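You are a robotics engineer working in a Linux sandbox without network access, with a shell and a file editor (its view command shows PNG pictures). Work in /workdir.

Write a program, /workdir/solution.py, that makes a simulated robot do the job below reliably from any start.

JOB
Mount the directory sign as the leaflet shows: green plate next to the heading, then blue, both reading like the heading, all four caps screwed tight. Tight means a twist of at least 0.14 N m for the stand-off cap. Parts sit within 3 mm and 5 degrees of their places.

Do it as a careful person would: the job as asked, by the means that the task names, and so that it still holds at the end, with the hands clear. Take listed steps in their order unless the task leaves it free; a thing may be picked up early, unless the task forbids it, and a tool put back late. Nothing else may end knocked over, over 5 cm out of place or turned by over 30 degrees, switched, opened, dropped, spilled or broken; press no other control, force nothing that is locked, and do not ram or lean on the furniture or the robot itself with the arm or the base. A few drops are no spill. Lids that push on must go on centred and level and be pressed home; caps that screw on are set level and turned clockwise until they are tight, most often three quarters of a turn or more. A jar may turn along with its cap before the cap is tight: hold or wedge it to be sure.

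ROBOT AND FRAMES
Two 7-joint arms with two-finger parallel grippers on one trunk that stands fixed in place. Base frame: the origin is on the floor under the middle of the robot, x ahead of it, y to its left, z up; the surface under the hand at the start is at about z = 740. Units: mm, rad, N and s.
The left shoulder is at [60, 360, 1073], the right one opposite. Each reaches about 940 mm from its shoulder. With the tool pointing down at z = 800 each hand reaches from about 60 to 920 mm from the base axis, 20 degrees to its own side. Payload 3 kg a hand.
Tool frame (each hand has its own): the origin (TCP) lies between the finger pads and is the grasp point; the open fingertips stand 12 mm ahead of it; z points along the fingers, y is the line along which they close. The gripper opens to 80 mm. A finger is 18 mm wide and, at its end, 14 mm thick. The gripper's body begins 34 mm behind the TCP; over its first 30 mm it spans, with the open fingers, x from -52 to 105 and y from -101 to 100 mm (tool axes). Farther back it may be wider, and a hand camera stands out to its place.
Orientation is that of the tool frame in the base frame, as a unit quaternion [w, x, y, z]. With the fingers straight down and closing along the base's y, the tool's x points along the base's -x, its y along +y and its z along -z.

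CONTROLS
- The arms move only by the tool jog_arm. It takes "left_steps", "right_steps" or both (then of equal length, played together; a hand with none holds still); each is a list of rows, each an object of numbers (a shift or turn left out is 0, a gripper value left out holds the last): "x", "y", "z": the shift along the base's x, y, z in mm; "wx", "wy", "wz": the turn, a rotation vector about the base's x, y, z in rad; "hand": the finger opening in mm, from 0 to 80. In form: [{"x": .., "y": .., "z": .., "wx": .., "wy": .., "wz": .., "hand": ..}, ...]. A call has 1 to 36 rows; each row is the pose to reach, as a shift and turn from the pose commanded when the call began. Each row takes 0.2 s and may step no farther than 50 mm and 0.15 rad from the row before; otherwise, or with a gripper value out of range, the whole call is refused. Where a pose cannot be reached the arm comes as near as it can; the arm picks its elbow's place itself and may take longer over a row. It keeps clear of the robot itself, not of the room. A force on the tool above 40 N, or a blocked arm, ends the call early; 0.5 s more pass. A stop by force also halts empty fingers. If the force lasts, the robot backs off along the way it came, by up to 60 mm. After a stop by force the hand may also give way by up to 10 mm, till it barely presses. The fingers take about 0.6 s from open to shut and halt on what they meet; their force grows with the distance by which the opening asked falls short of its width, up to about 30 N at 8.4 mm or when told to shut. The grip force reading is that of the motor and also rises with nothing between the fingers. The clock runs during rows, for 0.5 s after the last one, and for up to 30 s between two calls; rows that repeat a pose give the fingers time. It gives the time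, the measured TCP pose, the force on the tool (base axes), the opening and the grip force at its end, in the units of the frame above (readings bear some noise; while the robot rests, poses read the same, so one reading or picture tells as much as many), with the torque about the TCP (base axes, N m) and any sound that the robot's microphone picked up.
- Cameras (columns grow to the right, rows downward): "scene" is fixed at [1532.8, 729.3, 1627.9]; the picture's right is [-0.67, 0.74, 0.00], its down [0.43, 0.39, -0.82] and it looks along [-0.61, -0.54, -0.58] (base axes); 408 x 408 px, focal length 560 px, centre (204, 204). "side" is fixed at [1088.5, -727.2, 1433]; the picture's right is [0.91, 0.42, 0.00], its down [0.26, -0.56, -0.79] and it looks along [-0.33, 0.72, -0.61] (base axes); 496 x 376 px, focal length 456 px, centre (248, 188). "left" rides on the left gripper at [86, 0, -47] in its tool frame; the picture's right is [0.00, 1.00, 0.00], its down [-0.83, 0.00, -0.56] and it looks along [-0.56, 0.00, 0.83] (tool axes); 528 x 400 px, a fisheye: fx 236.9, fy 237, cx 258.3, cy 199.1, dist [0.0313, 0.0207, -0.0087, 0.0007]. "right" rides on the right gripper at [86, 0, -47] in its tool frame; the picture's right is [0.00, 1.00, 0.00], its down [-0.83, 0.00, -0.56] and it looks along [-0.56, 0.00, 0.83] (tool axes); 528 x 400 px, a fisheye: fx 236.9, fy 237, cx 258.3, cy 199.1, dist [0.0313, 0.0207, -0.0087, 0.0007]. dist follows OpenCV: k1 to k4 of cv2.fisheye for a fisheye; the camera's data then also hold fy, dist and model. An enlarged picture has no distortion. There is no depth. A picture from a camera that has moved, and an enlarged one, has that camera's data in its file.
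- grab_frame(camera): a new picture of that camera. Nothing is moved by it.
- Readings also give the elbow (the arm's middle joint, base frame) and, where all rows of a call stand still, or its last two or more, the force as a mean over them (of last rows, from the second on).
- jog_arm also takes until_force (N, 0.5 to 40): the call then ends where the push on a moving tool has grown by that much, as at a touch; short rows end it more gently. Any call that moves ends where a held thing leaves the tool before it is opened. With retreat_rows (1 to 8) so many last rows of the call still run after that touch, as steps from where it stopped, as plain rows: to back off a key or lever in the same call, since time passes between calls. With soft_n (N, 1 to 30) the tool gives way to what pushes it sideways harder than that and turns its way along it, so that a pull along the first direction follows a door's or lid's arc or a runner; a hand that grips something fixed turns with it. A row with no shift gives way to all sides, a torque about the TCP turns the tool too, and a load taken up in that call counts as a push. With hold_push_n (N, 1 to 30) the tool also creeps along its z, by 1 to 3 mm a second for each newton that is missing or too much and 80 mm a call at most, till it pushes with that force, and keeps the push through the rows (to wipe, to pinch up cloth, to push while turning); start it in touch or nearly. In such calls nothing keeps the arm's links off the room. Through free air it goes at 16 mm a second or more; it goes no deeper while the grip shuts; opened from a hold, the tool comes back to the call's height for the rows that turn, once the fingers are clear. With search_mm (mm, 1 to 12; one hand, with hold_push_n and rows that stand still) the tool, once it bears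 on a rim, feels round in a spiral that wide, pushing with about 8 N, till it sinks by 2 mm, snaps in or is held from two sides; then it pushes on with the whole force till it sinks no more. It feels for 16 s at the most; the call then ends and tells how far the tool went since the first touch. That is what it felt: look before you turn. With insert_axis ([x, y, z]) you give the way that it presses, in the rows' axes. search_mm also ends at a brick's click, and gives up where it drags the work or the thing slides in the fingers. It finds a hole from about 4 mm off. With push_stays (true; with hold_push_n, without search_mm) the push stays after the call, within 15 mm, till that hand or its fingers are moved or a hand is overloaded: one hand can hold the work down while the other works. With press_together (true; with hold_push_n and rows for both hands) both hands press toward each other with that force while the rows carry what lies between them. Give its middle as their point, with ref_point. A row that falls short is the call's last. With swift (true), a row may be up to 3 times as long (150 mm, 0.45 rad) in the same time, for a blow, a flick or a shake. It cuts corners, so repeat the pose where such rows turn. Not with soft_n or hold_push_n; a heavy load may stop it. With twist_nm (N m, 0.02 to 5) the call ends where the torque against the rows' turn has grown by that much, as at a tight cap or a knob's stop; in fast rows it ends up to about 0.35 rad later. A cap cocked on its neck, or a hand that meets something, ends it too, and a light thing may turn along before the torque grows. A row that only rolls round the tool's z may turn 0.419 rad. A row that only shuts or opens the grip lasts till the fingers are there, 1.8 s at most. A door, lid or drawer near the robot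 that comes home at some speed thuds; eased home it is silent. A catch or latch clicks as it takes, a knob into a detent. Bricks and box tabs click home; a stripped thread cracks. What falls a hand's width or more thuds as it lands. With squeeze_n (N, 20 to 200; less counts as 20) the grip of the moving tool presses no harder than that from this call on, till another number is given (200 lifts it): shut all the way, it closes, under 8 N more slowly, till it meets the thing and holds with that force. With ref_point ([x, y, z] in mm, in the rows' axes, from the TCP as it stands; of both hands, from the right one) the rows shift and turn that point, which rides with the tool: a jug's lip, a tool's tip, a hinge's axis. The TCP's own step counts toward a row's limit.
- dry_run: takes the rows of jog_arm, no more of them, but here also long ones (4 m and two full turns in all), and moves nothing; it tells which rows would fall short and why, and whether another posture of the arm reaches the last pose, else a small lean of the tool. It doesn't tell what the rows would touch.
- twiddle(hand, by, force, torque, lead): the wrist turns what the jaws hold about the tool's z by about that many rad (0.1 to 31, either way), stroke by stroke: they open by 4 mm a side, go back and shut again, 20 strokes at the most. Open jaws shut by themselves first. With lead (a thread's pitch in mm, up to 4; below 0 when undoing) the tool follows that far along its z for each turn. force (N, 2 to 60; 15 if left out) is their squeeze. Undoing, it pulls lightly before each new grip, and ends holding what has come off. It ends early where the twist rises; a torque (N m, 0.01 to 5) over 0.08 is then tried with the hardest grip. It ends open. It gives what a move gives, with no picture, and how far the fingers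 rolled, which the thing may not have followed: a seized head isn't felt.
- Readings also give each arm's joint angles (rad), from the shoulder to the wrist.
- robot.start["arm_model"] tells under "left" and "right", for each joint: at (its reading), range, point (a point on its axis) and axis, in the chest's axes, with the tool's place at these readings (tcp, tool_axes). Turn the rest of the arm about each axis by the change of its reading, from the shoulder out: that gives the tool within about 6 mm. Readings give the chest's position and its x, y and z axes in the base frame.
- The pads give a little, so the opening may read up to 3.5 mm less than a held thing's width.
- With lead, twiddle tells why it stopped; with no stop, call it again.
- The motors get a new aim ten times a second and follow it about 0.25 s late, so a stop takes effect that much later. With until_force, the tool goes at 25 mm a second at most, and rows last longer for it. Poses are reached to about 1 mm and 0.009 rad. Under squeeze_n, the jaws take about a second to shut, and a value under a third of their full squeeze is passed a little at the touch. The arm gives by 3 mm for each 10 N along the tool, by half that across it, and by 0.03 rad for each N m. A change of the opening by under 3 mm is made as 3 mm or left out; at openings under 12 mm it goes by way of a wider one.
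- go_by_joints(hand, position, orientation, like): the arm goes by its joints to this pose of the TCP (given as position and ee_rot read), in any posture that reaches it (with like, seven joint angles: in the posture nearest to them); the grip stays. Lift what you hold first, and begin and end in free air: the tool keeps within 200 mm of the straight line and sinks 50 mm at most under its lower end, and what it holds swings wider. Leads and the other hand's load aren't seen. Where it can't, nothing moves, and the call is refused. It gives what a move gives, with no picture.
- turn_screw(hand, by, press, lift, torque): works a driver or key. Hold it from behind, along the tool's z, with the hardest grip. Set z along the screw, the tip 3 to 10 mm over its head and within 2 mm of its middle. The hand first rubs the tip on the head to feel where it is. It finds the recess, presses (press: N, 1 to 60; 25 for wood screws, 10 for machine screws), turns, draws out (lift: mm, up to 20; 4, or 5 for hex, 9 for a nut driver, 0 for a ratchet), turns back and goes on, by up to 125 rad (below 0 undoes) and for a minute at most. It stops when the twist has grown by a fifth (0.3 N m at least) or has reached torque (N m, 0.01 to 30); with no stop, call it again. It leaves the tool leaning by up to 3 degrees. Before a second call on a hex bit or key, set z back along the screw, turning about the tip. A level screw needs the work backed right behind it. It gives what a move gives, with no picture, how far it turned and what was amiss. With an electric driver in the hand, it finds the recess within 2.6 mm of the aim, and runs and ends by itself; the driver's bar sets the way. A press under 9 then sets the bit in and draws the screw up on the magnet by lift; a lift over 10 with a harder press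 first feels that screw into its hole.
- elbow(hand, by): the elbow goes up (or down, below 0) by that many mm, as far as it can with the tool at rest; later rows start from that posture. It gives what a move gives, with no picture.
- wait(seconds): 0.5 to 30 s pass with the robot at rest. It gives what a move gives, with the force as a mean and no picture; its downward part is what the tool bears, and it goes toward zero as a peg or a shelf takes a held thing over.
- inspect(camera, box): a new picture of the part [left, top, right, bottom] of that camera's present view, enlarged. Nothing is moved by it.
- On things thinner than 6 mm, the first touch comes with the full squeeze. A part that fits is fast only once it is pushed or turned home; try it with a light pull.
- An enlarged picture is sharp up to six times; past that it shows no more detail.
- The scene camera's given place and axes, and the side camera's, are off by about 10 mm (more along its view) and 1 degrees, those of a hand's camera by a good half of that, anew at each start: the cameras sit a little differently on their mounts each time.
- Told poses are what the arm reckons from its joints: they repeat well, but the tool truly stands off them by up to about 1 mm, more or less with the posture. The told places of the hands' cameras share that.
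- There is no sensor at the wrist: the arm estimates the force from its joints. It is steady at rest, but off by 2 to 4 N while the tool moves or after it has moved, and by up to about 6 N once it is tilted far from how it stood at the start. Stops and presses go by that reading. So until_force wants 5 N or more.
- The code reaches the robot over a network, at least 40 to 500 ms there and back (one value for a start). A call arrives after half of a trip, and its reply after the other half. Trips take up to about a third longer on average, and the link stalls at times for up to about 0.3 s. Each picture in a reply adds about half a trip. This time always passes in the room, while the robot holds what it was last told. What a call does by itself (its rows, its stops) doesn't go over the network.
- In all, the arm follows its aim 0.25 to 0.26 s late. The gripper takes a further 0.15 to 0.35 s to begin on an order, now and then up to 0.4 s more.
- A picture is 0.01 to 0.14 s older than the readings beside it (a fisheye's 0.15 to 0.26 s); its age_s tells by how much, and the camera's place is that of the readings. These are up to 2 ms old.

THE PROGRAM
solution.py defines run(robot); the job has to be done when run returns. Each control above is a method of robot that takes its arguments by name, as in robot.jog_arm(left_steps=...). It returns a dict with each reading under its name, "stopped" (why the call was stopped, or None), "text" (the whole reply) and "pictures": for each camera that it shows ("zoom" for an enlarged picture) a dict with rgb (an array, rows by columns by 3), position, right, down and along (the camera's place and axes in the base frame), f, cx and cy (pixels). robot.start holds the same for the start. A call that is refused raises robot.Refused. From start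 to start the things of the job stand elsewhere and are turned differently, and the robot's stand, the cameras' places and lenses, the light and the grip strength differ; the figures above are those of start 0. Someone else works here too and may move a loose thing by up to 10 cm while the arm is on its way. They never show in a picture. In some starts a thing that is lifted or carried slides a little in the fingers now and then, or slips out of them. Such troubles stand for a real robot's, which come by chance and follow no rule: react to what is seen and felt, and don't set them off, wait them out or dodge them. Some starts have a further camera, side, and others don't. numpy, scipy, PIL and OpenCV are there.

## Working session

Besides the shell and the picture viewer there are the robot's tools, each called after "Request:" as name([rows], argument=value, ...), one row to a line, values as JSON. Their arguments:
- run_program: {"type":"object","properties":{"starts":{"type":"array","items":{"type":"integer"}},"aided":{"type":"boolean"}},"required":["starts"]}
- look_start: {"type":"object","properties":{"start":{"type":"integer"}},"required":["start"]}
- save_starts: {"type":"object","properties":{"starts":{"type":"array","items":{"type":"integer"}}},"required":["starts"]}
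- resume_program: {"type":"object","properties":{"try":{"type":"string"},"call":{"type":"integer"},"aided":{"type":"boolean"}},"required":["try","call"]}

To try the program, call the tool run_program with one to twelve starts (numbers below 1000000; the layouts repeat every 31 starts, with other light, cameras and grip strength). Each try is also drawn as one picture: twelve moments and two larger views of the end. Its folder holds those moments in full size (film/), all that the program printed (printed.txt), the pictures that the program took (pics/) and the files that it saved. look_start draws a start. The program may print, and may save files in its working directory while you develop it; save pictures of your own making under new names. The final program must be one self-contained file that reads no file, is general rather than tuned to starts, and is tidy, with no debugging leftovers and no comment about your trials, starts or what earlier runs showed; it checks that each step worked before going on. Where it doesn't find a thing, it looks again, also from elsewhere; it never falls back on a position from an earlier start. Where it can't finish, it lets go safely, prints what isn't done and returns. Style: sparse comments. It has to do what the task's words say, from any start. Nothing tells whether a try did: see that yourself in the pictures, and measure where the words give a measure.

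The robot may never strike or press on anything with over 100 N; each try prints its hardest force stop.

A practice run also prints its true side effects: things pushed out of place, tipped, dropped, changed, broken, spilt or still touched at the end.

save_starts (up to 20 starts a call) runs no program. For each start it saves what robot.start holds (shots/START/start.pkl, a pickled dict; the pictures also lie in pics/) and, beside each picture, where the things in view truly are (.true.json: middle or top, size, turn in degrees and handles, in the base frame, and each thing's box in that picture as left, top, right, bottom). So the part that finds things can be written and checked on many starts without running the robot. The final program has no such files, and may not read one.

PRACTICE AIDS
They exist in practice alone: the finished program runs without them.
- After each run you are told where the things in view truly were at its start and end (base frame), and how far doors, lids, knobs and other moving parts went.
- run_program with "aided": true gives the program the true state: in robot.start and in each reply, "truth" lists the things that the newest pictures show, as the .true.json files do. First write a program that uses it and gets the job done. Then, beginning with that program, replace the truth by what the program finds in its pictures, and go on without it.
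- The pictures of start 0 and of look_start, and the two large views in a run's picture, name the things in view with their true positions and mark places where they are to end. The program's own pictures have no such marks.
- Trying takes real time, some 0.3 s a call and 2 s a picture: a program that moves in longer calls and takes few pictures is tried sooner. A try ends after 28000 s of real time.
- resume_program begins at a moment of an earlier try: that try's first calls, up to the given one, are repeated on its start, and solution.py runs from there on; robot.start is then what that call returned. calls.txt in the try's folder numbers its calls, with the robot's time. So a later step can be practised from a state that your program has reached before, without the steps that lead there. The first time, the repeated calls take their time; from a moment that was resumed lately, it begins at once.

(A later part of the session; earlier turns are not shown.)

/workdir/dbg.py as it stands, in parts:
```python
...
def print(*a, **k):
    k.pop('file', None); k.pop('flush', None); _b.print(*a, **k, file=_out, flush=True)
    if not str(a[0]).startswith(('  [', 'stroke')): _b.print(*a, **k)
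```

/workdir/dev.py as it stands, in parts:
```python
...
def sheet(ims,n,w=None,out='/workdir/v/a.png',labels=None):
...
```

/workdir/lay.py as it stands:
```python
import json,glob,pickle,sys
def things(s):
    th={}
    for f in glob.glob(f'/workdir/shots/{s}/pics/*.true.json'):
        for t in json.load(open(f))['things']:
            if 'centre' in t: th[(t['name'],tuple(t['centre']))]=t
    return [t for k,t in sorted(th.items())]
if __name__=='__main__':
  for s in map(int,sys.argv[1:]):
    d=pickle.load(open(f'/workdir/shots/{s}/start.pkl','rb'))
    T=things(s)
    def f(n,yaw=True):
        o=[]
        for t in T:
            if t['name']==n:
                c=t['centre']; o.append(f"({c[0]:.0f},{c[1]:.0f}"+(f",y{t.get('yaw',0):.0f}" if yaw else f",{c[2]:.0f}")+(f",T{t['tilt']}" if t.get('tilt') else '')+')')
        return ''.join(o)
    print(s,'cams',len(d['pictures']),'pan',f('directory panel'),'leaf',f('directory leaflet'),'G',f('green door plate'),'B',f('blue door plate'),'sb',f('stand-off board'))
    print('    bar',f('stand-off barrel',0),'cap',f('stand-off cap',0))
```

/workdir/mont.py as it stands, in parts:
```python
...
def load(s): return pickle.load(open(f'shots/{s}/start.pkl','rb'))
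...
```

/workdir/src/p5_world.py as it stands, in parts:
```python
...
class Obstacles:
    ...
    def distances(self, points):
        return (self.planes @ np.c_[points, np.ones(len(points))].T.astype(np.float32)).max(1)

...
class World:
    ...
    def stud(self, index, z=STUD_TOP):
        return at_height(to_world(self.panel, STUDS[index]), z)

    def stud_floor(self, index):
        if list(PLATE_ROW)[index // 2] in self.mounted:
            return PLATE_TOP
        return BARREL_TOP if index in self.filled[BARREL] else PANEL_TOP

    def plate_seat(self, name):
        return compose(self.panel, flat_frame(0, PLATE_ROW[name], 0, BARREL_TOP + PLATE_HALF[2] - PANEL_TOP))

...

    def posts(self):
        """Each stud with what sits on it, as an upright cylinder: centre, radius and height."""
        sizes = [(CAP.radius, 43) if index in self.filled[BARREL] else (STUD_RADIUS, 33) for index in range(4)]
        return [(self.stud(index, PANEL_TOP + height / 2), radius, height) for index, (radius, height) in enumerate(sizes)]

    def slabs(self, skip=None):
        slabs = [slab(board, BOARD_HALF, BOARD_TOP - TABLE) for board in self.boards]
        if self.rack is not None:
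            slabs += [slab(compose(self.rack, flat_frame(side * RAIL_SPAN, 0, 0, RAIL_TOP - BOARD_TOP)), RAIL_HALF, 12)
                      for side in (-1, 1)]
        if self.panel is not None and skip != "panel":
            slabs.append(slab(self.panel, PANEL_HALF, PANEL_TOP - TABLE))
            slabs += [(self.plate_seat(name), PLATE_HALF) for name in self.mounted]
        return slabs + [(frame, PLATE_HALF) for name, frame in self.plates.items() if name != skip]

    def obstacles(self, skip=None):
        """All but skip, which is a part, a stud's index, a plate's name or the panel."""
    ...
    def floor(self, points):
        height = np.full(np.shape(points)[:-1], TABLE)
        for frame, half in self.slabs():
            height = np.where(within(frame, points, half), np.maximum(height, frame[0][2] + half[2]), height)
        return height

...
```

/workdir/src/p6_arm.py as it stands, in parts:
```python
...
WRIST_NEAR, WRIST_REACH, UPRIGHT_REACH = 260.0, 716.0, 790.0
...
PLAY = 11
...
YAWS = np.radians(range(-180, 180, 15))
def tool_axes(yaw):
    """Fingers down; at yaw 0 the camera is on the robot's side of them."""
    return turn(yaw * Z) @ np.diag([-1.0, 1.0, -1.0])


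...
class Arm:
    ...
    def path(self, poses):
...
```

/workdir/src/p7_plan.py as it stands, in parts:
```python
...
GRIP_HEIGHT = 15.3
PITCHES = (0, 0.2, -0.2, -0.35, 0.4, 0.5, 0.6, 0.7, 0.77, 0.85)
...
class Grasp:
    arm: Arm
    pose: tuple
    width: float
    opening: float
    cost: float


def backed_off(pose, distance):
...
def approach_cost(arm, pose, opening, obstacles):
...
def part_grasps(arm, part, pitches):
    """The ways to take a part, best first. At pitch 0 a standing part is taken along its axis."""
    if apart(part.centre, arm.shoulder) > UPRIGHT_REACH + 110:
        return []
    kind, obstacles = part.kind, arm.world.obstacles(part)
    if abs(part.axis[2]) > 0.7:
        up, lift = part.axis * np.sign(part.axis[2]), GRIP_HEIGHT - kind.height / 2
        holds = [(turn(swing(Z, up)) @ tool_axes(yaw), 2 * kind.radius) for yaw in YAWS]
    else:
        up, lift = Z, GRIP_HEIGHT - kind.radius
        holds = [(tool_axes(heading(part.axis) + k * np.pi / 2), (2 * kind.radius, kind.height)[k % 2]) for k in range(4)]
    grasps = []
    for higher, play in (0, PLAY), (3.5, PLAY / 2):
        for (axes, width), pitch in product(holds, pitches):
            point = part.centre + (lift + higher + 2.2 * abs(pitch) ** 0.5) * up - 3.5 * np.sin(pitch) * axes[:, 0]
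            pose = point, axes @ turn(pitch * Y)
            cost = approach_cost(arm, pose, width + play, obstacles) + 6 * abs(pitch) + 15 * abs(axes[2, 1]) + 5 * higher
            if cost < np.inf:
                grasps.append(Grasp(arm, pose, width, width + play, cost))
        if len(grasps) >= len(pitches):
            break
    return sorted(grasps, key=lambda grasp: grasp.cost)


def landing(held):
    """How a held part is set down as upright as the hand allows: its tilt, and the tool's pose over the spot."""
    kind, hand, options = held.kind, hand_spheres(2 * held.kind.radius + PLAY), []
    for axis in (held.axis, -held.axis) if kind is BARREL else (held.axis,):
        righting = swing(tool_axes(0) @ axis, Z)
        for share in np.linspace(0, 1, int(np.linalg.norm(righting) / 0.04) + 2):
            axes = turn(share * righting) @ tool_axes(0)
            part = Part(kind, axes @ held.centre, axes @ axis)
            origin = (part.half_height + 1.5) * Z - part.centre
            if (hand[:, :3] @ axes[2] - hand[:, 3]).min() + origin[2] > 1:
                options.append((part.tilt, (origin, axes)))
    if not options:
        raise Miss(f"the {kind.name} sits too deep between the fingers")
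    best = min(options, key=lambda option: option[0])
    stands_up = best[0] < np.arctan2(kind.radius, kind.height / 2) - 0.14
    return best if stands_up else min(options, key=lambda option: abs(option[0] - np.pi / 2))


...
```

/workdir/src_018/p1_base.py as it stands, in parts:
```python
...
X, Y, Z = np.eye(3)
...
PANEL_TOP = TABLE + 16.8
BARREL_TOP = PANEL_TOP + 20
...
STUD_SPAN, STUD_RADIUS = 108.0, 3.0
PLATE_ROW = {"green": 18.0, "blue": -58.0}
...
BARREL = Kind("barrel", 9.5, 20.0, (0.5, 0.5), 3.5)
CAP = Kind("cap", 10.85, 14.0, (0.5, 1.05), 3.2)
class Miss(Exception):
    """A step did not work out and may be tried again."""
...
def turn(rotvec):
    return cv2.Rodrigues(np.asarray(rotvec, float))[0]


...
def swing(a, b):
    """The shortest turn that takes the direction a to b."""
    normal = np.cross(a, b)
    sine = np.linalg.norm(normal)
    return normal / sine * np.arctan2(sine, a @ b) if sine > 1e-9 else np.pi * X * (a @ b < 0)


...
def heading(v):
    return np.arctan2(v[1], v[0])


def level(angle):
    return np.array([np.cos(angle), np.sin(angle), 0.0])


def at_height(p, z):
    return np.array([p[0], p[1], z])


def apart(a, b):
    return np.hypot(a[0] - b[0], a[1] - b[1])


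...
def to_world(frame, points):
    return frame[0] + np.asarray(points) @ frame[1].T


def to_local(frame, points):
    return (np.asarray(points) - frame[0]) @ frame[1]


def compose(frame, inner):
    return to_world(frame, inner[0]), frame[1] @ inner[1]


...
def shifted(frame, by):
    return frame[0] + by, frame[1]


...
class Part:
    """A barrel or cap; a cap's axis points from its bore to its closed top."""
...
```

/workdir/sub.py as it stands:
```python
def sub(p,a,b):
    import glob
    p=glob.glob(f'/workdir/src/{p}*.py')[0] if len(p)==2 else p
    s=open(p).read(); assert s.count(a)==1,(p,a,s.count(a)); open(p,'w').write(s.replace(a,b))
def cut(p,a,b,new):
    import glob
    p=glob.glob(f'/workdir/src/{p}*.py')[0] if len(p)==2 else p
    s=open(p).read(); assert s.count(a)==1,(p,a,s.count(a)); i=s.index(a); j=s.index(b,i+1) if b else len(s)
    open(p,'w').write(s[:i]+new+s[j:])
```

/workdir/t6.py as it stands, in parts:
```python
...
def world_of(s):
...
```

```bash
cd /workdir && ls runs/020_start29/film | head -20; grep -n "find_part\|find_panel\|find_boards\|lower\|Trouble\|DROP" runs/020_start29/trace.txt | cut -c1-190 | sed -n 1,70p
```

```text
00_0s.png
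01_30s.png
02_61s.png
03_101s.png
04_134s.png
05_171s.png
06_217s.png
07_273s.png
08_352s.png
09_480s.png
10_598s.png
11_709s.png
1:  [14 t21] #0 find_panel [0, 1, 2, 3, 4, 5] [668.44 -34.34 756.8 ] yaw 97.39 tilt 0.0 err [ -2.56 -10.34  -7.2 ] tilt 0 yaw 97.0 (2.2s)
6:  [36 t65] #5 find_boards [0, 1, 2, 3, 4, 5] [array([648., 284.]), array([ 650., -325.])] (2.2s)
12:  [37 t65] #11 find_part [18] barrel [599.67 167.45 756.  ] tilt 0.0 m 0.83 err [ 0.67 -0.55  0.  ] tilt 0 yaw -31.0 (0.4s)
13:  [38 t65] #12 find_part [19] cap [704.87 165.26 753.  ] tilt 0.0 m 0.84 err [-0.13 -0.74  0.  ] tilt 0 yaw 6.0 (0.3s)
14:  [40 t80] #13 find_part [20] barrel [592.58 214.64 756.  ] tilt 0.0 m 0.84 err [ 0.58 -0.36  0.  ] tilt 0 yaw 153.0 (0.3s)
15:  [41 t80] #14 find_part [21] cap [679.83 276.81 753.  ] tilt 0.0 m 0.86 err [-0.17 -0.19  0.  ] tilt 0 yaw -150.0 (0.3s)
16:  [43 t84] #15 find_part [22] barrel [669.28 342.19 756.  ] tilt 0.0 m 0.83 err [ 0.28 -0.81  0.  ] tilt 0 yaw 165.0 (0.3s)
17:  [44 t84] #16 find_part [23] cap [756.39 257.94 753.  ] tilt 0.0 m 0.87 err [ 0.39 -0.06  0.  ] tilt 0 yaw 115.0 (0.3s)
18:  [46 t87] #17 find_part [24] barrel [532.33 365.58 756.  ] tilt 0.0 m 0.86 err [ 0.33 -0.42  0.  ] tilt 0 yaw -96.0 (0.3s)
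19:  [48 t90] #18 find_part [25] cap [745.6  180.64 753.  ] tilt 0.0 m 0.90 err [-0.4  -0.36  0.  ] tilt 0 yaw -136.0 (0.3s)
20:  [51 t95] #19 find_part [26] barrel [600.08 168.17 756.  ] tilt 0.0 m 0.86 err [1.08 0.17 0.  ] tilt 0 yaw -31.0 (0.2s)
21:  [53 t98] lower short 0.3 left [599.8 168.3 761.4] yaw 1.05 F [ 0.5  0.5 -2. ] op 30.6 g 0.1
24:Trouble in mounting a barrel: what was held has slipped out.
25:  [72 t124] #20 find_panel [27, 28, 29, 30, 31, 32] [669.51 -25.59 756.8 ] yaw 97.79 tilt 0.0 err [-1.49 -1.59 -7.2 ] tilt 0 yaw 97.0 (2.0s)
27:  [72 t124] #22 find_boards [27, 28, 29, 30, 31, 32] [array([648., 284.]), array([ 650., -326.])] (2.0s)
34:  [75 t134] #28 find_part [34] barrel [602.13 135.99 749.5 ] tilt 90.0 m 0.74 err [-0.87 -0.01  0.5 ] tilt 90 yaw -3.0 (0.3s)
35:  [78 t149] #29 find_part [35] barrel [603.4  137.04 749.5 ] tilt 90.0 m 0.81 err [0.4  1.04 0.5 ] tilt 90 yaw -3.0 (0.3s)
36:  [80 t152] #30 find_part [36] barrel [592.91 215.52 756.  ] tilt 0.0 m 0.85 err [0.91 0.52 0.  ] tilt 0 yaw 153.0 (0.3s)
37:  [82 t155] lower short 0.4 left [593.2 215.5 761.5] yaw -1.57 F [ 1.  -1.1 -1.8] op 30.3 g 0.3
39:DROP barrel at [626. 113. 818.] 7/9
40:Trouble in mounting a barrel: what was held has slipped out.
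41:  [102 t183] #31 find_panel [37, 38, 39, 40, 41, 42] [668.66 -24.99 756.8 ] yaw 97.79 tilt 0.0 err [-2.34 -0.99 -7.2 ] tilt 0 yaw 97.0 (2.0s)
43:  [102 t183] #33 find_boards [37, 38, 39, 40, 41, 42] [array([648., 284.]), array([ 650., -325.])] (2.1s)
50:  [105 t194] #39 find_part [44] barrel [621.05 137.86 749.5 ] tilt 90.0 m 0.66 err [-0.95 -0.14  0.5 ] tilt 90 yaw 178.0 (0.3s)
51:  [108 t209] #40 find_part [45] barrel [622.42 139.11 749.5 ] tilt 90.0 m 0.87 err [0.42 1.11 0.5 ] tilt 90 yaw 178.0 (0.4s)
52:  [110 t212] #41 find_part [46] barrel [669.82 343.11 756.  ] tilt 0.0 m 0.93 err [0.82 0.11 0.  ] tilt 0 yaw 165.0 (0.3s)
53:  [112 t216] lower short 0.6 left [670.3 343.  761.7] yaw -1.31 F [ 1.  -1.3 -1.7] op 30.0 g 0.0
57:  [118 t226] lower short 0.3 left [638.6  80.2 772.7] yaw -1.24 F [ 1.5 -0.7 -1.1] op 17.7 g 27.9
59:  [123 t232] #44 find_part [49] barrel [532.99 366.2  756.  ] tilt 0.0 m 0.91 err [0.99 0.2  0.  ] tilt 0 yaw -96.0 (0.3s)
60:  [125 t236] lower short 0.5 left [533.5 366.2 761.5] yaw -1.31 F [-0.7 -1.6 -2. ] op 29.7 g 0.0
64:  [132 t250] lower short 0.5 left [ 667.7 -134.4  772.4] yaw -1.21 F [ 2.1 -1.5 -2.7] op 18.0 g 29.0
66:Trouble in mounting a barrel: no barrel is found within reach.
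67:  [151 t275] #47 find_panel [52, 53, 54, 55, 56, 57] [669.32 -25.81 756.8 ] yaw 97.83 tilt 0.0 err [-1.68 -1.81 -7.2 ] tilt 0 yaw 97.0 (2.1s)
69:  [151 t275] #49 find_boards [52, 53, 54, 55, 56, 57] [array([648., 284.]), array([ 650., -326.])] (2.1s)
76:  [154 t286] #55 find_part [59] barrel [621.4  137.64 749.5 ] tilt 90.0 m 0.89 err [-0.6  -0.36  0.5 ] tilt 90 yaw 178.0 (0.4s)
77:  [157 t301] #56 find_part [60] barrel [622.34 138.79 749.5 ] tilt 90.0 m 0.87 err [0.34 0.79 0.5 ] tilt 90 yaw 178.0 (0.4s)
78:  [158 t301] #57 find_part [61] barrel [622.32 139.07 749.5 ] tilt 90.0 m 0.85 err [0.32 1.07 0.5 ] tilt 90 yaw 178.0 (0.4s)
79:  [160 t304] #58 find_part [62] barrel [622.71 138.85 749.5 ] tilt 90.0 m 0.84 err [0.71 0.85 0.5 ] tilt 90 yaw 178.0 (0.4s)
80:  [161 t304] #59 find_part [63] None (0.4s)
81:  [163 t313] #60 find_part [64] None (0.3s)
82:  [165 t317] #61 find_part [65] None (0.3s)
83:  [167 t321] #62 find_part [66] barrel [641.2   78.61 769.6 ] tilt 21.0 m 0.78 err [ 2.2  -1.39  2.6 ] tilt 0 yaw -179.0 (0.4s)
84:  [168 t321] #63 find_part [67] None (0.3s)
85:  [170 t324] #64 find_part [68] None (0.3s)
86:  [172 t327] #65 find_part [69] None (0.3s)
87:  [174 t331] #66 find_part [70] None (0.4s)
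88:  [175 t331] #67 find_part [71] None (0.3s)
89:  [176 t331] #68 find_part [72] None (0.3s)
90:  [177 t331] #69 find_part [73] None (0.3s)
91:  [179 t336] #70 find_part [74] None (0.3s)
92:  [181 t340] #71 find_part [75] barrel [622.5  139.34 749.5 ] tilt 90.0 m 0.82 err [0.5  1.34 0.5 ] tilt 90 yaw 178.0 (0.3s)
93:  [183 t344] lower short 15.9 left [623.1 140.6 772.5] yaw -1.61 F [ 1.6 -2.1 -1.4] op 30.3 g 0.1
94:  [184 t345] lower short 15.9 left [623.4 140.3 772.5] yaw -1.62 F [ 1.9 -0.6  0. ] op 30.3 g 0.0
95:Trouble in mounting a barrel: the left arm met something on its way down.
96:  [200 t368] #72 find_panel [76, 77, 78, 79, 80, 81] [669.36 -25.31 756.8 ] yaw 97.77 tilt 0.0 err [-1.64 -1.31 -7.2 ] tilt 0 yaw 97.0 (2.1s)
98:  [200 t368] #74 find_boards [76, 77, 78, 79, 80, 81] [array([648., 284.]), array([ 650., -325.])] (2.1s)
105:  [203 t379] #80 find_part [83] barrel [621.23 137.72 749.5 ] tilt 90.0 m 0.87 err [-0.77 -0.28  0.5 ] tilt 90 yaw 178.0 (0.4s)
106:  [206 t394] #81 find_part [84] barrel [622.74 139.15 749.5 ] tilt 90.0 m 0.77 err [0.74 1.15 0.5 ] tilt 90 yaw 178.0 (0.3s)
107:  [207 t394] #82 find_part [85] barrel [597.44 137.39 749.5 ] tilt 90.0 m 0.75 err [1.44 1.39 0.5 ] tilt 90 yaw -3.0 (0.3s)
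108:  [209 t396] #83 find_part [86] barrel [597.41 137.33 749.5 ] tilt 90.0 m 0.75 err [1.41 1.33 0.5 ] tilt 90 yaw -3.0 (0.3s)
109:Trouble in mounting a barrel: no barrel is found within reach.
110:  [224 t418] #84 find_panel [87, 88, 89, 90, 91, 92] [668.66 -25.36 756.8 ] yaw 97.78 tilt 0.0 err [-2.34 -1.36 -7.2 ] tilt 0 yaw 97.0 (2.1s)
112:  [224 t418] #86 find_boards [87, 88, 89, 90, 91, 92] [array([648., 284.]), array([ 650., -325.])] (2.1s)
119:  [227 t430] #92 find_part [94] barrel [621.18 137.78 749.5 ] tilt 90.0 m 0.86 err [-0.82 -0.22  0.5 ] tilt 90 yaw 178.0 (0.3s)
120:  [230 t444] #93 find_part [95] barrel [622.42 139.39 749.5 ] tilt 90.0 m 0.79 err [0.42 1.39 0.5 ] tilt 90 yaw 178.0 (0.4s)
121:  [231 t444] #94 find_part [96] barrel [597.31 137.54 749.5 ] tilt 90.0 m 0.74 err [1.31 1.54 0.5 ] tilt 90 yaw -3.0 (0.3s)
122:  [233 t447] #95 find_part [97] barrel [597.3  137.38 749.5 ] tilt 90.0 m 0.75 err [1.3  1.38 0.5 ] tilt 90 yaw -3.0 (0.4s)
123:Trouble in mounting a barrel: no barrel is found within reach.
124:  [249 t470] #96 find_panel [98, 99, 100, 101, 102, 103] [669.38 -25.73 756.8 ] yaw 97.81 tilt 0.0 err [-1.62 -1.73 -7.2 ] tilt 0 yaw 97.0 (2.1s)
126:  [249 t470] #98 find_boards [98, 99, 100, 101, 102, 103] [array([648., 284.]), array([ 650., -326.])] (2.0s)
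```

```bash
cd /workdir && grep -n "DROP\|Trouble\|DRAG\|find_plate \|sees_mounted" runs/020_start16/trace.txt | cut -c1-170 | head -60
```

```text
7:  [38 t68] #6 find_plate [0, 1, 2, 3, 4, 5] [698.29 262.33 759.41] yaw 0.23 tilt 0.6 err [-0.71 -0.67 -0.59] tilt 0 yaw 0.0 (2.0s)
9:  [38 t68] #8 find_plate [0, 1, 2, 3, 4, 5] [698.35 359.22 759.16] yaw 0.24 tilt 0.7 err [ 0.35  0.22 -0.84] tilt 0 yaw 0.0 (2.0s)
21:Trouble in mounting a barrel: the barrel is not where it was.
26:  [71 t133] #23 find_plate [27, 28, 29, 30, 31, 32] [698.43 262.09 759.56] yaw 0.17 tilt 0.6 err [-0.57 -0.91 -0.44] tilt 0 yaw 0.0 (1.9s)
28:  [71 t133] #25 find_plate [27, 28, 29, 30, 31, 32] [698.56 358.72 759.7 ] yaw 0.23 tilt 0.9 err [ 0.56 -0.28 -0.3 ] tilt 0 yaw 0.0 (1.8s)
49:DROP barrel at [708. -13. 819.] 20/25
50:Trouble in mounting a barrel: what was held has slipped out.
55:  [127 t237] #39 find_plate [42, 43, 44, 45, 46, 47] [698.15 262.48 759.12] yaw 0.23 tilt 0.7 err [-0.85 -0.52 -0.88] tilt 0 yaw 0.0 (1.9s)
57:  [127 t237] #41 find_plate [42, 43, 44, 45, 46, 47] [698.71 359.2  759.37] yaw 0.41 tilt 1.0 err [ 0.71  0.2  -0.63] tilt 0 yaw 0.0 (2.0s)
79:DROP plate at [660. 163. 817.] 12/27
80:Trouble in mounting the green plate: what was held has slipped out.
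84:  [187 t351] sees_mounted False
85:  [187 t351] #55 find_plate [59, 60, 61, 62, 63, 64] [649.75 138.2  758.66] yaw 73.38 tilt 5.3 err [-0.25 -0.8  -0.34] tilt 5 yaw 73.0 (2.0s)
87:  [187 t351] #57 find_plate [59, 60, 61, 62, 63, 64] [697.65 358.55 759.65] yaw 0.16 tilt 0.8 err [-0.35 -0.45 -0.35] tilt 0 yaw 0.0 (2.0s)
94:DROP plate at [579.  37. 810.] 15/16
95:Trouble in mounting the green plate: what was held has slipped out.
99:  [217 t415] sees_mounted False
100:  [217 t415] #64 find_plate [69, 70, 71, 72, 73, 74] [606.24  60.25 758.5 ] yaw 171.13 tilt 0.4 err [-0.76 -0.75 -0.5 ] tilt 0 yaw 171.0 (1.9s)
102:  [217 t415] #66 find_plate [69, 70, 71, 72, 73, 74] [698.45 358.97 759.52] yaw 0.32 tilt 1.0 err [ 0.45 -0.03 -0.48] tilt 0 yaw 0.0 (1.9s)
105:  [217 t415] DRAG ['green', 'blue', 0, 2, 1, 3] left 2 [-5.   -8.66  0.  ] tilt 0.0 expect (591.7+37.6j) 169.9
112:  [239 t463] DRAG ['green', 'blue', 0, 2, 1, 3] left 0 [-10.  -0.   0.] tilt 0.0 expect (583+40.6j) 169.1
119:  [262 t514] DRAG ['green', 'blue', 0, 2, 1, 3] right 0 [-10.  -0.   0.] tilt 0.0 expect (576.7+41.8j) 168.3
126:  [283 t559] DRAG ['green', 'blue', 0, 2, 1, 3] left 0 [-10.  -0.   0.] tilt 0.0 expect (568.7+42.9j) 167.5
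133:  [304 t605] DRAG ['green', 'blue', 0, 2, 1, 3] right 0 [-10.  -0.   0.] tilt 0.0 expect (562.1+44.7j) 166.8
140:  [326 t651] DRAG ['green', 'blue', 0, 2, 1, 3] left 0 [-10.  -0.   0.] tilt 0.0 expect (554.7+45.2j) 165.8
147:  [347 t698] DRAG ['green', 'blue', 0, 2, 1, 3] right 0 [-10.  -0.   0.] tilt 0.0 expect (547.6+46.1j) 165.5
154:  [368 t747] DRAG ['green', 'blue', 0, 2, 1, 3] left 2 [5.   8.66 0.  ] tilt 0.0 expect (554.9+51.3j) 166.3
161:Trouble in mounting the green plate: the panel is out of reach.
165:  [406 t830] sees_mounted False
166:  [406 t830] #104 find_plate [132, 133, 134, 135, 136, 137] [563.14  66.28 758.81] yaw 166.35 tilt 0.2 err [-0.86 -0.72 -0.19] tilt 0 yaw 166.0 (2.0s)
168:  [406 t830] #106 find_plate [132, 133, 134, 135, 136, 137] [698.33 359.1  759.65] yaw 0.28 tilt 1.0 err [ 0.33  0.1  -0.35] tilt 0 yaw 0.0 (2.0s)
177:  [425 t859] sees_mounted True
184:  [445 t892] sees_mounted True
265:DROP cap at [678. -40. 823.] 13/19
266:Trouble in screwing on a cap: what was held has slipped out.
```

```bash
cd /workdir && cat t35.py | head -30; python3 t35.py 2>&1 | tail -40 | cut -c1-200; grep -l "slipped" runs/*/printed.txt | wc -l; ls runs | wc -l; for f in runs/01[5-9]*/printed.txt; do echo $f $(grep -c slipped $f) $(tail -1 $f | cut -c1-50); done
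```

```text
from t25 import *
import os,re
out=[]
for d in sorted(glob.glob('runs/01[6-9]*')+glob.glob('runs/02*')):
    run=os.path.basename(d); L=Log(run)
    for line in open(d+'/trace.txt'):
        m=re.match(r'\s+\[(\d+) t\d+\] slips_round (\w+)',line)
        if m:
            n=int(m[1]); rs=L.R[n-15:n]; h='left' if 'left_steps' in rs[-1][1] else 'right'
            yaw=np.unwrap([heading(toolof(r[2],h)[1][:,0]) for r in rs]); op=np.array([r[2][h+'_opening'] for r in rs]); tq=[r[2][h+'_torque'][2] for r in rs]
            out.append((run,n,m[2],h,yaw,op,tq))
            print(run[4:],n,m[2][0],h[0],'roll %.0f'%np.degrees(yaw[0]-yaw[-1]),' '.join('%d'%round(10*(o-op.min())) for o in op), '|',op.min())
pickle.dump(out,open('slips.pkl','wb'))
start28 486 T l roll 60 2 0 0 2 3 4 5 5 3 1 0 0 2 4 5 | 20.7
start28 558 T l roll 60 2 4 5 5 4 2 0 0 1 3 5 5 5 3 2 | 20.7
start28 624 T l roll 60 0 2 3 5 5 4 3 1 0 1 3 4 5 5 4 | 20.7
start28 758 T l roll 60 3 4 5 5 3 2 0 0 2 4 5 5 4 2 1 | 20.7
start9 388 T r roll 59 8 8 8 4 0 0 4 4 8 8 8 4 4 0 0 | 20.7
start9 466 T r roll 60 4 0 0 4 4 8 8 8 4 4 0 0 4 4 8 | 20.7
start9 529 T l roll 60 4 8 8 8 4 0 0 0 4 8 8 8 4 4 0 | 20.7
start9 595 T l roll 60 8 8 4 4 0 0 4 8 8 8 4 4 0 0 4 | 20.7
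start10 334 T r roll 72 123 123 4 4 4 2 0 2 4 4 4 2 0 2 4 | 20.7
start10 430 T r roll 72 123 123 2 4 4 4 2 0 2 2 4 4 2 0 2 | 20.7
start10 494 T l roll 72 121 121 4 4 2 0 2 4 4 4 2 2 2 2 4 | 20.7
start10 564 T l roll 72 123 123 2 4 4 4 2 0 2 2 4 4 2 0 2 | 20.7
start21 241 T l roll 72 121 121 3 2 0 2 4 4 4 2 0 2 4 4 4 | 20.7
start21 305 T l roll 72 123 123 4 2 0 2 4 4 4 2 0 2 4 4 4 | 20.7
start21 377 T r roll 72 122 122 0 2 4 4 4 2 0 2 4 4 4 2 0 | 20.7
start21 444 T r roll 72 121 121 4 3 2 0 3 4 4 4 2 0 2 4 4 | 20.7
start22 295 T l roll 72 122 122 3 3 0 0 3 6 6 3 0 0 3 6 6 | 20.8
start22 372 T l roll 72 115 115 3 6 6 3 0 0 3 6 6 3 0 0 3 | 20.8
start22 448 T l roll 72 122 122 0 0 3 6 6 3 0 0 3 6 6 3 0 | 20.8
start22 525 T l roll 72 118 118 0 0 3 6 6 3 0 0 3 6 6 3 0 | 20.8
start5 273 T r roll 72 123 123 7 4 0 0 4 7 7 4 4 0 4 7 7 | 20.7
start5 338 T l roll 72 119 119 4 4 7 4 0 0 4 7 7 4 0 0 4 | 20.7
start5 458 T l roll 72 119 119 4 4 0 4 4 7 7 4 0 0 4 7 7 | 20.7
start5 550 T l roll 72 119 119 7 7 4 4 0 4 7 7 4 4 0 4 7 | 20.7
start6 313 T l roll 72 122 122 0 4 8 8 4 4 0 4 8 8 8 4 0 | 20.7
start6 383 T l roll 72 119 119 8 8 8 4 0 4 8 8 8 4 0 4 8 | 20.7
start6 462 T l roll 72 115 115 8 8 4 0 4 8 8 8 4 0 4 8 8 | 20.7
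start6 529 T l roll 72 126 126 8 4 0 0 8 8 8 4 0 4 4 8 8 | 20.7
start11 357 T l roll 72 119 119 0 3 3 3 0 0 0 3 3 3 0 0 0 | 20.9
start11 449 T l roll 72 119 119 3 0 0 0 3 3 3 0 0 0 3 3 3 | 20.9
start11 523 T l roll 72 119 119 3 3 3 0 0 0 3 3 3 0 0 0 3 | 20.9
start11 590 T r roll 72 119 119 3 0 0 0 3 3 3 0 0 0 3 3 3 | 20.9
start16 516 T l roll 72 124 124 2 4 4 2 0 0 2 4 4 2 0 0 2 | 20.8
start16 580 T l roll 71 122 122 0 2 4 4 2 0 0 2 4 4 2 0 0 | 20.8
start16 649 T l roll 72 122 122 2 4 4 2 0 2 2 4 2 2 0 2 2 | 20.8
start16 741 T l roll 72 122 122 2 4 4 2 2 0 2 4 4 2 0 0 2 | 20.8
start7 359 T l roll 72 126 126 8 4 4 4 8 8 8 4 0 4 8 8 8 | 20.5
start7 424 T l roll 72 118 118 0 4 4 4 0 0 4 4 4 4 0 0 0 | 20.9
start7 544 T r roll 72 122 122 8 4 4 4 8 8 8 4 0 4 8 8 8 | 20.5
start7 627 T l roll 72 118 118 4 4 4 0 0 0 4 4 4 0 0 0 4 | 20.9
14
44
runs/015_start0/printed.txt 2 Not done: 1 caps not tight.
runs/015_start1/printed.txt 3 The sign is mounted.
runs/015_start3/printed.txt 1 Not done: 1 barrels not mounted, 4 caps not tight,
runs/015_start8/printed.txt 0 The sign is mounted.
runs/016_start0/printed.txt 1 The sign is mounted.
runs/016_start2/printed.txt 1 Not done: 1 barrels not mounted, 4 caps not tight,
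runs/016_start3/printed.txt 0 The sign is mounted.
runs/016_start4/printed.txt 0 The sign is mounted.
runs/017_start2/printed.txt 0 <run_path>._End
runs/018_start24/printed.txt 2 Not done: 2 caps not tight.
runs/018_start25/printed.txt 0 The sign is mounted.
runs/018_start28/printed.txt 0 The sign is mounted.
runs/018_start9/printed.txt 0 The sign is mounted.
runs/019_start10/printed.txt 2 The sign is mounted.
runs/019_start13/printed.txt 1 Not done: 4 caps not tight.
runs/019_start21/printed.txt 0 The sign is mounted.
runs/019_start22/printed.txt 0 The sign is mounted.
runs/019_start5/printed.txt 0 The sign is mounted.
runs/019_start6/printed.txt 1 The sign is mounted.
```

```bash
cd /workdir && cat > t39.py <<'E'
from dev import *
import os,glob,pickle
for d in sorted(glob.glob('runs/01[0-9]*')+glob.glob('runs/02*')):
    if not os.path.exists(d+'/log.pkl'): continue
    try: R=pickle.load(open(d+'/log.pkl','rb'))['raw']
    except Exception: continue
    for n,(c,k,r) in enumerate(R):
        if r.get('stopped') and 'left the tool' in r['stopped']:
            h='left' if 'left_steps' in k else 'right'; prev=[x[2] for x in R[:n] if h+'_position' in x[2]][-1]
            print(d[5:],n,h[0],'op',prev[h+'_opening'],'from',np.round(prev[h+'_position']),'at',np.round(r[h+'_position']),'rows',len(k[h+'_steps']),'dt %.1f'%(r['t']-prev['t']))
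E
python3 t39.py 2>&1 | cut -c1-160 | head -40
```

```text
015_start0 154 r op 53.4 from [ 675. -269.  765.] at [ 675. -269.  820.] rows 4 dt 1.3
015_start0 540 l op 21.1 from [771. 222. 801.] at [699. 138. 830.] rows 9 dt 1.6
015_start1 87 r op 18.4 from [ 774. -275.  802.] at [ 722. -176.  830.] rows 16 dt 1.5
015_start1 368 r op 20.7 from [ 605. -334.  761.] at [ 606. -335.  801.] rows 3 dt 1.4
015_start1 582 r op 21.4 from [ 505. -183.  757.] at [ 505. -183.  796.] rows 3 dt 1.5
015_start3 85 r op 18.3 from [ 591. -240.  801.] at [512. 111. 830.] rows 15 dt 3.2
016_start0 159 r op 53.4 from [ 679. -365.  760.] at [ 679. -365.  804.] rows 3 dt 1.5
016_start2 67 r op 18.3 from [569. 200. 791.] at [602. 142. 824.] rows 22 dt 1.8
018_start24 156 r op 18.2 from [638.  69. 755.] at [639.  70. 785.] rows 2 dt 1.4
018_start24 460 l op 20.8 from [716. 239. 792.] at [658.  72. 805.] rows 13 dt 3.8
019_start10 164 r op 53.2 from [ 604. -328.  759.] at [ 604. -328.  804.] rows 3 dt 1.6
019_start10 213 r op 53.2 from [ 628. -424.  810.] at [ 641. -387.  816.] rows 26 dt 2.1
019_start13 143 l op 18.5 from [650. 274. 791.] at [654. 218. 830.] rows 25 dt 2.3
019_start6 199 r op 53.6 from [ 675. -270.  766.] at [ 675. -270.  811.] rows 3 dt 1.3
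020_start11 203 l op 53.6 from [582. 252. 766.] at [582. 253. 811.] rows 3 dt 1.3
020_start29 55 l op 18.3 from [600. 168. 791.] at [621. 122. 814.] rows 8 dt 1.3
020_start7 93 l op 18.2 from [616. 402. 792.] at [602.  83. 830.] rows 26 dt 4.3
020_start7 186 l op 18.2 from [545. 399. 792.] at [550. 384. 830.] rows 26 dt 1.1
020_start7 233 r op 53.6 from [ 672. -176.  766.] at [ 672. -177.  811.] rows 3 dt 1.4
```

```bash
cd /workdir && cp -r src src_020 && cat > t40.py <<'E'
"""Monte Carlo: parts dropped along the way; how many have no grasp."""
from t6 import *
import sys
def drop(w,rs,kind):
    src=w.parts[rs.randint(len(w.parts))].centre; dst=w.stud(rs.randint(4))
    for _ in range(500):
        c=src+(dst-src)*rs.uniform(0.1,1.05)+rs.randn(3)*[18,18,0]
        u=rs.rand(); ax=Z.copy() if u<.4 else -Z if (u<.5 and kind is CAP) else level(rs.rand()*6.28)
        if u>.8: ax=level(heading(w.panel[1][:,0])+rs.randint(4)*np.pi/2+rs.randn()*.05)
        p=Part(kind,c,ax); p.centre=at_height(c,w.floor(c)+p.half_height)
        pts=to_world((p.centre,turn(swing(Z,ax))),[kind.radius*level(a)+z*Z for a in np.arange(16)*np.pi/8 for z in(-kind.height/2,0,kind.height/2)])
        ob=w.obstacles()
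        # push it out of what it overlaps
        for k in range(25):
            d=ob.distances(pts+[0,0,.3]); 
            if d.min()>-0.05: break
            j,i=np.unravel_index(d.argmin(),d.shape); pl=ob.planes[j]; h=np.abs(pl[:,2])<.1
            n=pl[h][(pl[h]@np.r_[p.centre,1]).argmax(),:3].astype(float); pts+=n*.7; p.centre=p.centre+n*.7
        else: continue
        if abs(w.floor(p.centre)+p.half_height-p.centre[2])<.5: return p
if __name__=='__main__':
  N=int(os.environ.get('N',12)); tot=bad=0
  for s in map(int,sys.argv[1:]):
    w,A=world_of(s); rs=np.random.RandomState(s); t0=time.time()
    for k in range(N):
        kind=(BARREL,CAP)[k%2]; w,A=world_of(s)
        if kind is CAP: w.filled[BARREL]={0,1,2,3}; w.mounted=list(PLATE_ROW); w.plates={}; w.parts=[p for p in w.parts if p.kind is CAP][:3]
        else: w.filled[BARREL]=set(rs.permutation(4)[:rs.randint(4)].tolist()); w.parts.remove([p for p in w.parts if p.kind is BARREL][0])
        p=drop(w,rs,kind); w.parts.append(p); tot+=1
        if not any(part_grasps(a,p,PITCHES) for a in A):
            bad+=1; print(s,kind.name,p.centre.round(),'local',to_local(w.panel,p.centre).round(),'ax',(p.axis@w.panel[1]).round(1),'reach',round(min(apart(p.centre,a.shoulder) for a in A)),flush=True)
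  print(bad,'of',tot)
E
(python3 t40.py $(seq 0 15) > o1.txt 2>&1 &) ; time python3 t40.py $(seq 16 30) > o2.txt 2>&1; sleep 5; cat o1.txt o2.txt | cut -c1-150 | head -70
```

```text
0 barrel [701. 127. 750.] local [152. -25.  -7.] ax [0. 0. 1.] reach 681
0 cap [668. 129. 747.] local [151.   8. -10.] ax [0. 0. 1.] reach 650
0 barrel [679. 127. 750.] local [149.  -4.  -7.] ax [0. 0. 1.] reach 661
0 cap [774.   9. 747.] local [  41. -109.  -10.] ax [0. 0. 1.] reach 795
1 barrel [ 550. -132.  766.] local [126. -77.  10.] ax [0.1 1.  0. ] reach 541
1 barrel [ 595. -121.  766.] local [113. -34.  10.] ax [-0.3  0.9  0. ] reach 585
1 cap [545.  13. 764.] local [-19. -87.   7.] ax [0. 0. 1.] reach 597
2 cap [658. 195. 757.] local [210.  -3.   0.] ax [ 1. -0.  0.] reach 620
2 barrel [711. 150. 750.] local [161. -52.  -7.] ax [0. 0. 1.] reach 684
2 cap [619. 112. 768.] local [130.  43.  11.] ax [-0.1 -1.   0. ] reach 611
3 barrel [509.  69. 766.] local [-108.  -30.   10.] ax [-0.8 -0.6  0. ] reach 535
4 barrel [643. 346. 756.] local [309. 110.  -1.] ax [-1. -0.  0.] reach 583
4 cap [805. 109. 793.] local [ 87. -73.  36.] ax [-0.  1.  0.] reach 787
5 barrel [728. 120. 750.] local [ 91. 108.  -7.] ax [-1.  0.  0.] reach 710
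5 cap [654. 107. 751.] local [ 17. 118.  -6.] ax [-0.7  0.7  0. ] reach 646
5 cap [661.  39. 768.] local [ 2. 52. 11.] ax [-0.1 -1.   0. ] reach 681
6 barrel [562. 153. 750.] local [-143.  119.   -7.] ax [-0.3 -1.   0. ] reach 543
7 cap [617.  -8. 793.] local [-93.   2.  36.] ax [-0.9  0.3  0. ] reach 659
7 cap [704. 226. 747.] local [151. -46. -10.] ax [ 0.  0. -1.] reach 657
7 barrel [629. 241. 750.] local [154.  29.  -7.] ax [0.7 0.7 0. ] reach 582
7 cap [654. 197. 793.] local [115.  -2.  36.] ax [0.1 1.  0. ] reach 616
8 cap [488. -61. 764.] local [130. -58.   7.] ax [0. 0. 1.] reach 522
8 cap [525.  32. 768.] local [ 36. -25.  11.] ax [-0.9  0.4  0. ] reach 569
9 cap [844. -41. 793.] local [-99. -36.  36.] ax [ 1. -0.  0.] reach 846
9 barrel [851. -82. 766.] local [-118.    2.    9.] ax [1.  0.1 0. ] reach 839
9 cap [619. -11. 793.] local [125.   2.  36.] ax [ 0. -1.  0.] reach 659
10 cap [634. -12. 768.] local [-132.   26.   11.] ax [ 0.1 -1.   0. ] reach 672
10 barrel [828.  25. 750.] local [ 45. 112.  -7.] ax [-0.5 -0.8  0. ] reach 838
10 cap [ 882. -123.  764.] local [136. -18.   7.] ax [0. 0. 1.] reach 855
10 cap [862. -58. 793.] local [100.  40.  36.] ax [-0.6 -0.8  0. ] reach 857
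11 cap [674. 124. 764.] local [-120.  -25.    7.] ax [0. 0. 1.] reach 658
11 cap [516.  11. 747.] local [ 21. 109. -10.] ax [0. 0. 1.] reach 574
12 cap [ 630. -106.  764.] local [-115.  -19.    7.] ax [0. 0. 1.] reach 624
12 barrel [728.   7. 750.] local [-37. 108.  -7.] ax [0. 0. 1.] reach 755
13 cap [780.  50. 751.] local [159. -11.  -6.] ax [-0.7  0.7  0. ] reach 784
13 cap [775. -16. 793.] local [94. -2. 36.] ax [ 1. -0.  0.] reach 793
13 barrel [918.  75. 750.] local [ 178. -149.   -7.] ax [-0.9 -0.4  0. ] reach 904
14 barrel [ 485. -208.  750.] local [-194. -234.   -7.] ax [-0.8 -0.6  0. ] reach 451
15 cap [716.  53. 751.] local [147. -37.  -6.] ax [-1.  0.  0.] reach 724
15 cap [737.  36. 764.] local [130. -58.   7.] ax [0. 0. 1.] reach 750
40 of 192
16 cap [555.  62. 764.] local [ 44. -11.   7.] ax [ 0.  0. -1.] reach 578
16 cap [446.  61. 751.] local [152.   7.  -6.] ax [-0.1  1.   0. ] reach 488
17 cap [711.  -6. 768.] local [-115.   54.   11.] ax [-0.3 -1.   0. ] reach 741
17 cap [769.  87. 757.] local [-198.  126.    0.] ax [-0.2  1.   0. ] reach 760
17 cap [713. -45. 764.] local [-77.  49.   7.] ax [0. 0. 1.] reach 725
17 cap [720. -66. 768.] local [-54.  53.  11.] ax [0.9 0.5 0. ] reach 722
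17 barrel [621.  16. 750.] local [-151.  -32.   -7.] ax [-0.1 -1.   0. ] reach 658
17 cap [691.   7. 768.] local [-131.   36.   11.] ax [-0.1  1.   0. ] reach 723
18 barrel [768. -59. 750.] local [-155.  -79.   -7.] ax [ 1. -0.  0.] reach 770
18 cap [664. 127. 764.] local [ 52. -26.   7.] ax [0. 0. 1.] reach 647
18 cap [679. -79. 747.] local [-151.   12.  -10.] ax [0. 0. 1.] reach 680
18 cap [646. 197. 768.] local [124. -27.  11.] ax [ 1.  -0.2  0. ] reach 608
19 cap [666. 128. 768.] local [-72. -15.  11.] ax [-1. -0.  0.] reach 649
20 barrel [631. 181. 750.] local [155.  61.  -7.] ax [-0.8 -0.6  0. ] reach 599
20 cap [705.  97. 764.] local [ 78. -20.   7.] ax [0. 0. 1.] reach 697
20 cap [693. -94. 768.] local [-114.  -24.   11.] ax [ 0. -1.  0.] reach 686
20 barrel [714. 171. 750.] local [153. -22.  -7.] ax [0.3 1.  0. ] reach 681
21 cap [503.  37. 793.] local [-93.  -1.  36.] ax [-0.9  0.4  0. ] reach 548
21 barrel [ 703. -169.  756.] local [  93. -220.   -1.] ax [-0.  1.  0.] reach 671
21 cap [719. -40. 768.] local [118. -92.  11.] ax [0.6 0.8 0. ] reach 733
21 barrel [ 812. -147.  750.] local [ 204. -206.   -7.] ax [-0.8  0.6  0. ] reach 782
22 barrel [862.  50. 766.] local [32. 61. 10.] ax [-0.5 -0.9  0. ] reach 860
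22 barrel [706. 279. 756.] local [-207.  -79.   -1.] ax [-0. -1.  0.] reach 651
22 cap [806. 240. 747.] local [-161.   18.  -10.] ax [0. 0. 1.] reach 756
23 cap [575. -39. 764.] local [-105.  -10.    7.] ax [0. 0. 1.] reach 606
24 barrel [926. -15. 767.] local [139.   1.  10.] ax [0. 0. 1.] reach 932
24 cap [729.  19. 751.] local [-29. 109.  -6.] ax [0.4 0.9 0. ] reach 751
24 barrel [910.  53. 750.] local [150.  70.  -7.] ax [0. 0. 1.] reach 904
24 cap [891.  11. 789.] local [116.  39.  32.] ax [0. 0. 1.] reach 901
real	2m8.332s
user	2m0.763s
sys	0m7.087s
```

```bash
cd /workdir && cat > e9.py <<'E'
from sub import *
cut('p5','    def posts(self):','    def slabs(', '''    def posts(self):
        """Each stud with what shows of the things on it, as an upright cylinder: centre, radius and height."""
        sizes = [(CAP.radius, 43) if index in self.filled[CAP] else
                 (BARREL.radius + 1 if self.stud_floor(index) == BARREL_TOP else STUD_RADIUS, 33) for index in range(4)]
        return [(self.stud(index, PANEL_TOP + height / 2), radius, height) for index, (radius, height) in enumerate(sizes)]

''')
sub('p7','''    opening: float
    cost: float
''','''    opening: float
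    cost: float
    slide: float = None
''')
sub('p7','''def landing(held):''','''def makeshift_grasps(arm, part):
    """Ways to pinch a hemmed-in part askew or off its middle, and to slide it out along the tool's x."""
    if apart(part.centre, arm.shoulder) > UPRIGHT_REACH + 110:
        return []
    kind, obstacles, grasps = part.kind, arm.world.obstacles(part), []
    for yaw, aside, higher in product(YAWS, (-6.5, -3.5, 0, 3.5, 6.5), (0, 3.5)):
        axes = tool_axes(yaw)
        along = min(abs(axes[:, 1] @ part.axis), 1)
        width = kind.height * along + 2 * kind.radius * np.sqrt(1 - along ** 2)
        point = part.centre + (GRIP_HEIGHT + higher + 0.5 - part.half_height) * Z + aside * axes[:, 0]
        for pitch in 0, 0.3:
            pose = point + 3 * pitch * Z, axes @ turn(pitch * Y)
            cost = approach_cost(arm, pose, width + PLAY / 2, obstacles) + 20 * pitch + abs(aside) + 2 * higher
            if cost < np.inf and arm.cost(shifted(pose, 1.3 * aside * axes[:, 0]), width, obstacles) < np.inf:
                grasps.append(Grasp(arm, pose, width, width + PLAY / 2, cost + 25 * along * (1 - along ** 2), 1.3 * aside))
    return sorted(grasps, key=lambda grasp: grasp.cost)


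def landing(held):''')
sub('p7','''        if cost < np.inf:
            cost += approach_cost(arm, compose(world.plate_seat(name), inner), width + 7, obstacles)
        grasps.append(Grasp(arm, pose, width, width + 16, cost))
''','''        if cost < np.inf:
            cost += approach_cost(arm, compose(world.plate_seat(name), inner), width + 7, obstacles)
            grasps.append(Grasp(arm, pose, width, width + 16, cost))
    if not grasps:
        raise Miss(f"there is no way to take the {name} plate")
''')
E
python3 e9.py && ./mk d && sed -i 's/if not any(part_grasps(a,p,PITCHES) for a in A):/if min(apart(p.centre,a.shoulder) for a in A)<800 and not any(part_grasps(a,p,PITCHES) for a in A) and not any(makeshift_grasps(a,p) for a in A):/' t40.py && head -20 dev.py | cut -c1-160; (python3 t40.py $(seq 0 15) > o1.txt 2>&1 &) ; time python3 t40.py $(seq 16 30) > o2.txt 2>&1; sleep 12; cat o1.txt o2.txt | cut -c1-150 | head -70
```

```text
2001 solution.py
import glob,pickle,numpy as np,cv2
from PIL import Image
np.set_printoptions(precision=2,suppress=True,linewidth=170)
exec(compile(''.join(open(f).read() for f in sorted(glob.glob('/workdir/src/p*.py'))),'sol','exec'))
from lay import things
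def toolof(r,h):
    q=r[h+'_ee_rot']; return np.array(r[h+'_position']),Rotation.from_quat([*q[1:],q[0]]).as_matrix()
def startviews(s):
    d=pickle.load(open(f'/workdir/shots/{s}/start.pkl','rb'))
    return [View(d['pictures'][h],toolof(d,h),80,np.zeros(6)) for h in('left','right')]
def logview(l,mount=np.zeros(6)): return View(l['pic'],toolof(l['read'],l['hand']),l['read'][l['hand']+'_opening'],mount)
def draw(v,o,col=(0,255,0),im=None):
    im=v.smooth.astype('uint8') if im is None else im; o=o[(o[:,6]>0)&v.sees(o[:,:3])]
    for q in v.pixels(o[:,:3]): cv2.circle(im,(int(round(q[0])),int(round(q[1]))),1,col,-1)
    return im
def sheet(ims,n,w=None,out='/workdir/v/a.png',labels=None):
    H=max(i.shape[0] for i in ims); W=max(i.shape[1] for i in ims); o=[]
    for k,i in enumerate(ims):
        b=np.zeros((H,W,3),'uint8'); b[:i.shape[0],:i.shape[1]]=i if i.ndim==3 else i[...,None]
        if w: b=cv2.resize(b,(w,int(w*H/W)),interpolation=3)
0 barrel [782. 140. 749.] local [ 171. -106.   -7.] ax [-1.  -0.1  0. ] reach 755
1 cap [545.  13. 764.] local [-19. -87.   7.] ax [0. 0. 1.] reach 597
8 cap [488. -58. 764.] local [127. -58.   7.] ax [0. 0. 1.] reach 524
8 cap [525.  32. 768.] local [ 36. -25.  11.] ax [-0.9  0.4  0. ] reach 569
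11 cap [674. 124. 764.] local [-120.  -25.    7.] ax [0. 0. 1.] reach 658
12 cap [ 630. -106.  764.] local [-115.  -19.    7.] ax [0. 0. 1.] reach 624
14 barrel [ 485. -208.  750.] local [-194. -234.   -7.] ax [-0.8 -0.6  0. ] reach 451
7 of 192
16 cap [555.  62. 764.] local [ 44. -11.   7.] ax [ 0.  0. -1.] reach 578
17 cap [713. -45. 764.] local [-77.  49.   7.] ax [0. 0. 1.] reach 725
18 barrel [768. -59. 750.] local [-155.  -79.   -7.] ax [ 1. -0.  0.] reach 770
19 cap [666. 128. 768.] local [-72. -15.  11.] ax [-1. -0.  0.] reach 649
20 barrel [631. 181. 750.] local [155.  61.  -7.] ax [-0.8 -0.6  0. ] reach 599
20 cap [705.  97. 764.] local [ 78. -20.   7.] ax [0. 0. 1.] reach 697
20 cap [693. -94. 768.] local [-114.  -24.   11.] ax [ 0. -1.  0.] reach 686
21 barrel [ 812. -147.  750.] local [ 204. -206.   -7.] ax [-0.8  0.6  0. ] reach 782
22 cap [806. 240. 747.] local [-161.   18.  -10.] ax [0. 0. 1.] reach 756
23 cap [575. -39. 764.] local [-105.  -10.    7.] ax [0. 0. 1.] reach 606
27 cap [648. -48. 764.] local [-84. -22.   7.] ax [0. 0. 1.] reach 665
28 barrel [753. 248. 749.] local [-139. -144.   -8.] ax [ 1. -0.  0.] reach 702
28 cap [576. 116. 768.] local [ 75. -92.  11.] ax [ 1.  -0.2  0. ] reach 571
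30 cap [595. 172. 768.] local [ 90. -19.  11.] ax [ 0.8 -0.6  0. ] reach 567
14 of 180
real	2m26.755s
user	2m17.761s
sys	0m7.794s
```

```bash
cd /workdir && cat > t41.py <<'E'
from t40 import *
def cases(s,N=12):
    rs=np.random.RandomState(s)
    for k in range(N):
        kind=(BARREL,CAP)[k%2]; w,A=world_of(s)
        if kind is CAP: w.filled[BARREL]={0,1,2,3}; w.mounted=list(PLATE_ROW); w.plates={}; w.parts=[p for p in w.parts if p.kind is CAP][:3]
        else: w.filled[BARREL]=set(rs.permutation(4)[:rs.randint(4)].tolist()); w.parts.remove([p for p in w.parts if p.kind is BARREL][0])
        p=drop(w,rs,kind); w.parts.append(p); yield w,A,p
ims=[]
for s,x in (0,782),(14,485),(18,768),(20,631),(21,812),(22,806),(28,753),(28,576):
    for w,A,p in cases(s):
        if abs(p.centre[0]-x)<1:
            im=np.full((330,330,3),255,'uint8'); P=lambda q:tuple(int(v) for v in 165+2*np.array([-(q[1]-p.centre[1]),-(q[0]-p.centre[0])]))
            for f,h in w.slabs(): cv2.polylines(im,[np.array([P(q) for q in to_world(f,np.array([[1,1,0],[-1,1,0],[-1,-1,0],[1,-1,0]])*h)])],True,(0,0,200))
            cv2.line(im,*[P(q) for q in to_world(w.leaflet,[[0,-210,0],[0,210,0]])],(0,160,0),2)
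            for q in w.parts:
                pts=to_world((q.centre,turn(swing(Z,q.axis))),[q.kind.radius*level(a)+z*Z for a in np.arange(16)*np.pi/8 for z in(-q.kind.height/2,q.kind.height/2)])
                cv2.polylines(im,[cv2.convexHull(np.array([P(t) for t in pts]))],True,(255,0,0) if q is p else (0,0,0))
            for i in range(4): cv2.circle(im,P(w.stud(i)),6,(0,0,0))
            cv2.putText(im,f'{s} {x}',(5,15),0,.5,(0,0,0)); ims.append(im)
sheet(ims,4)
E
python3 t41.py 2>&1 | tail -3
```

```text
(no output)
```

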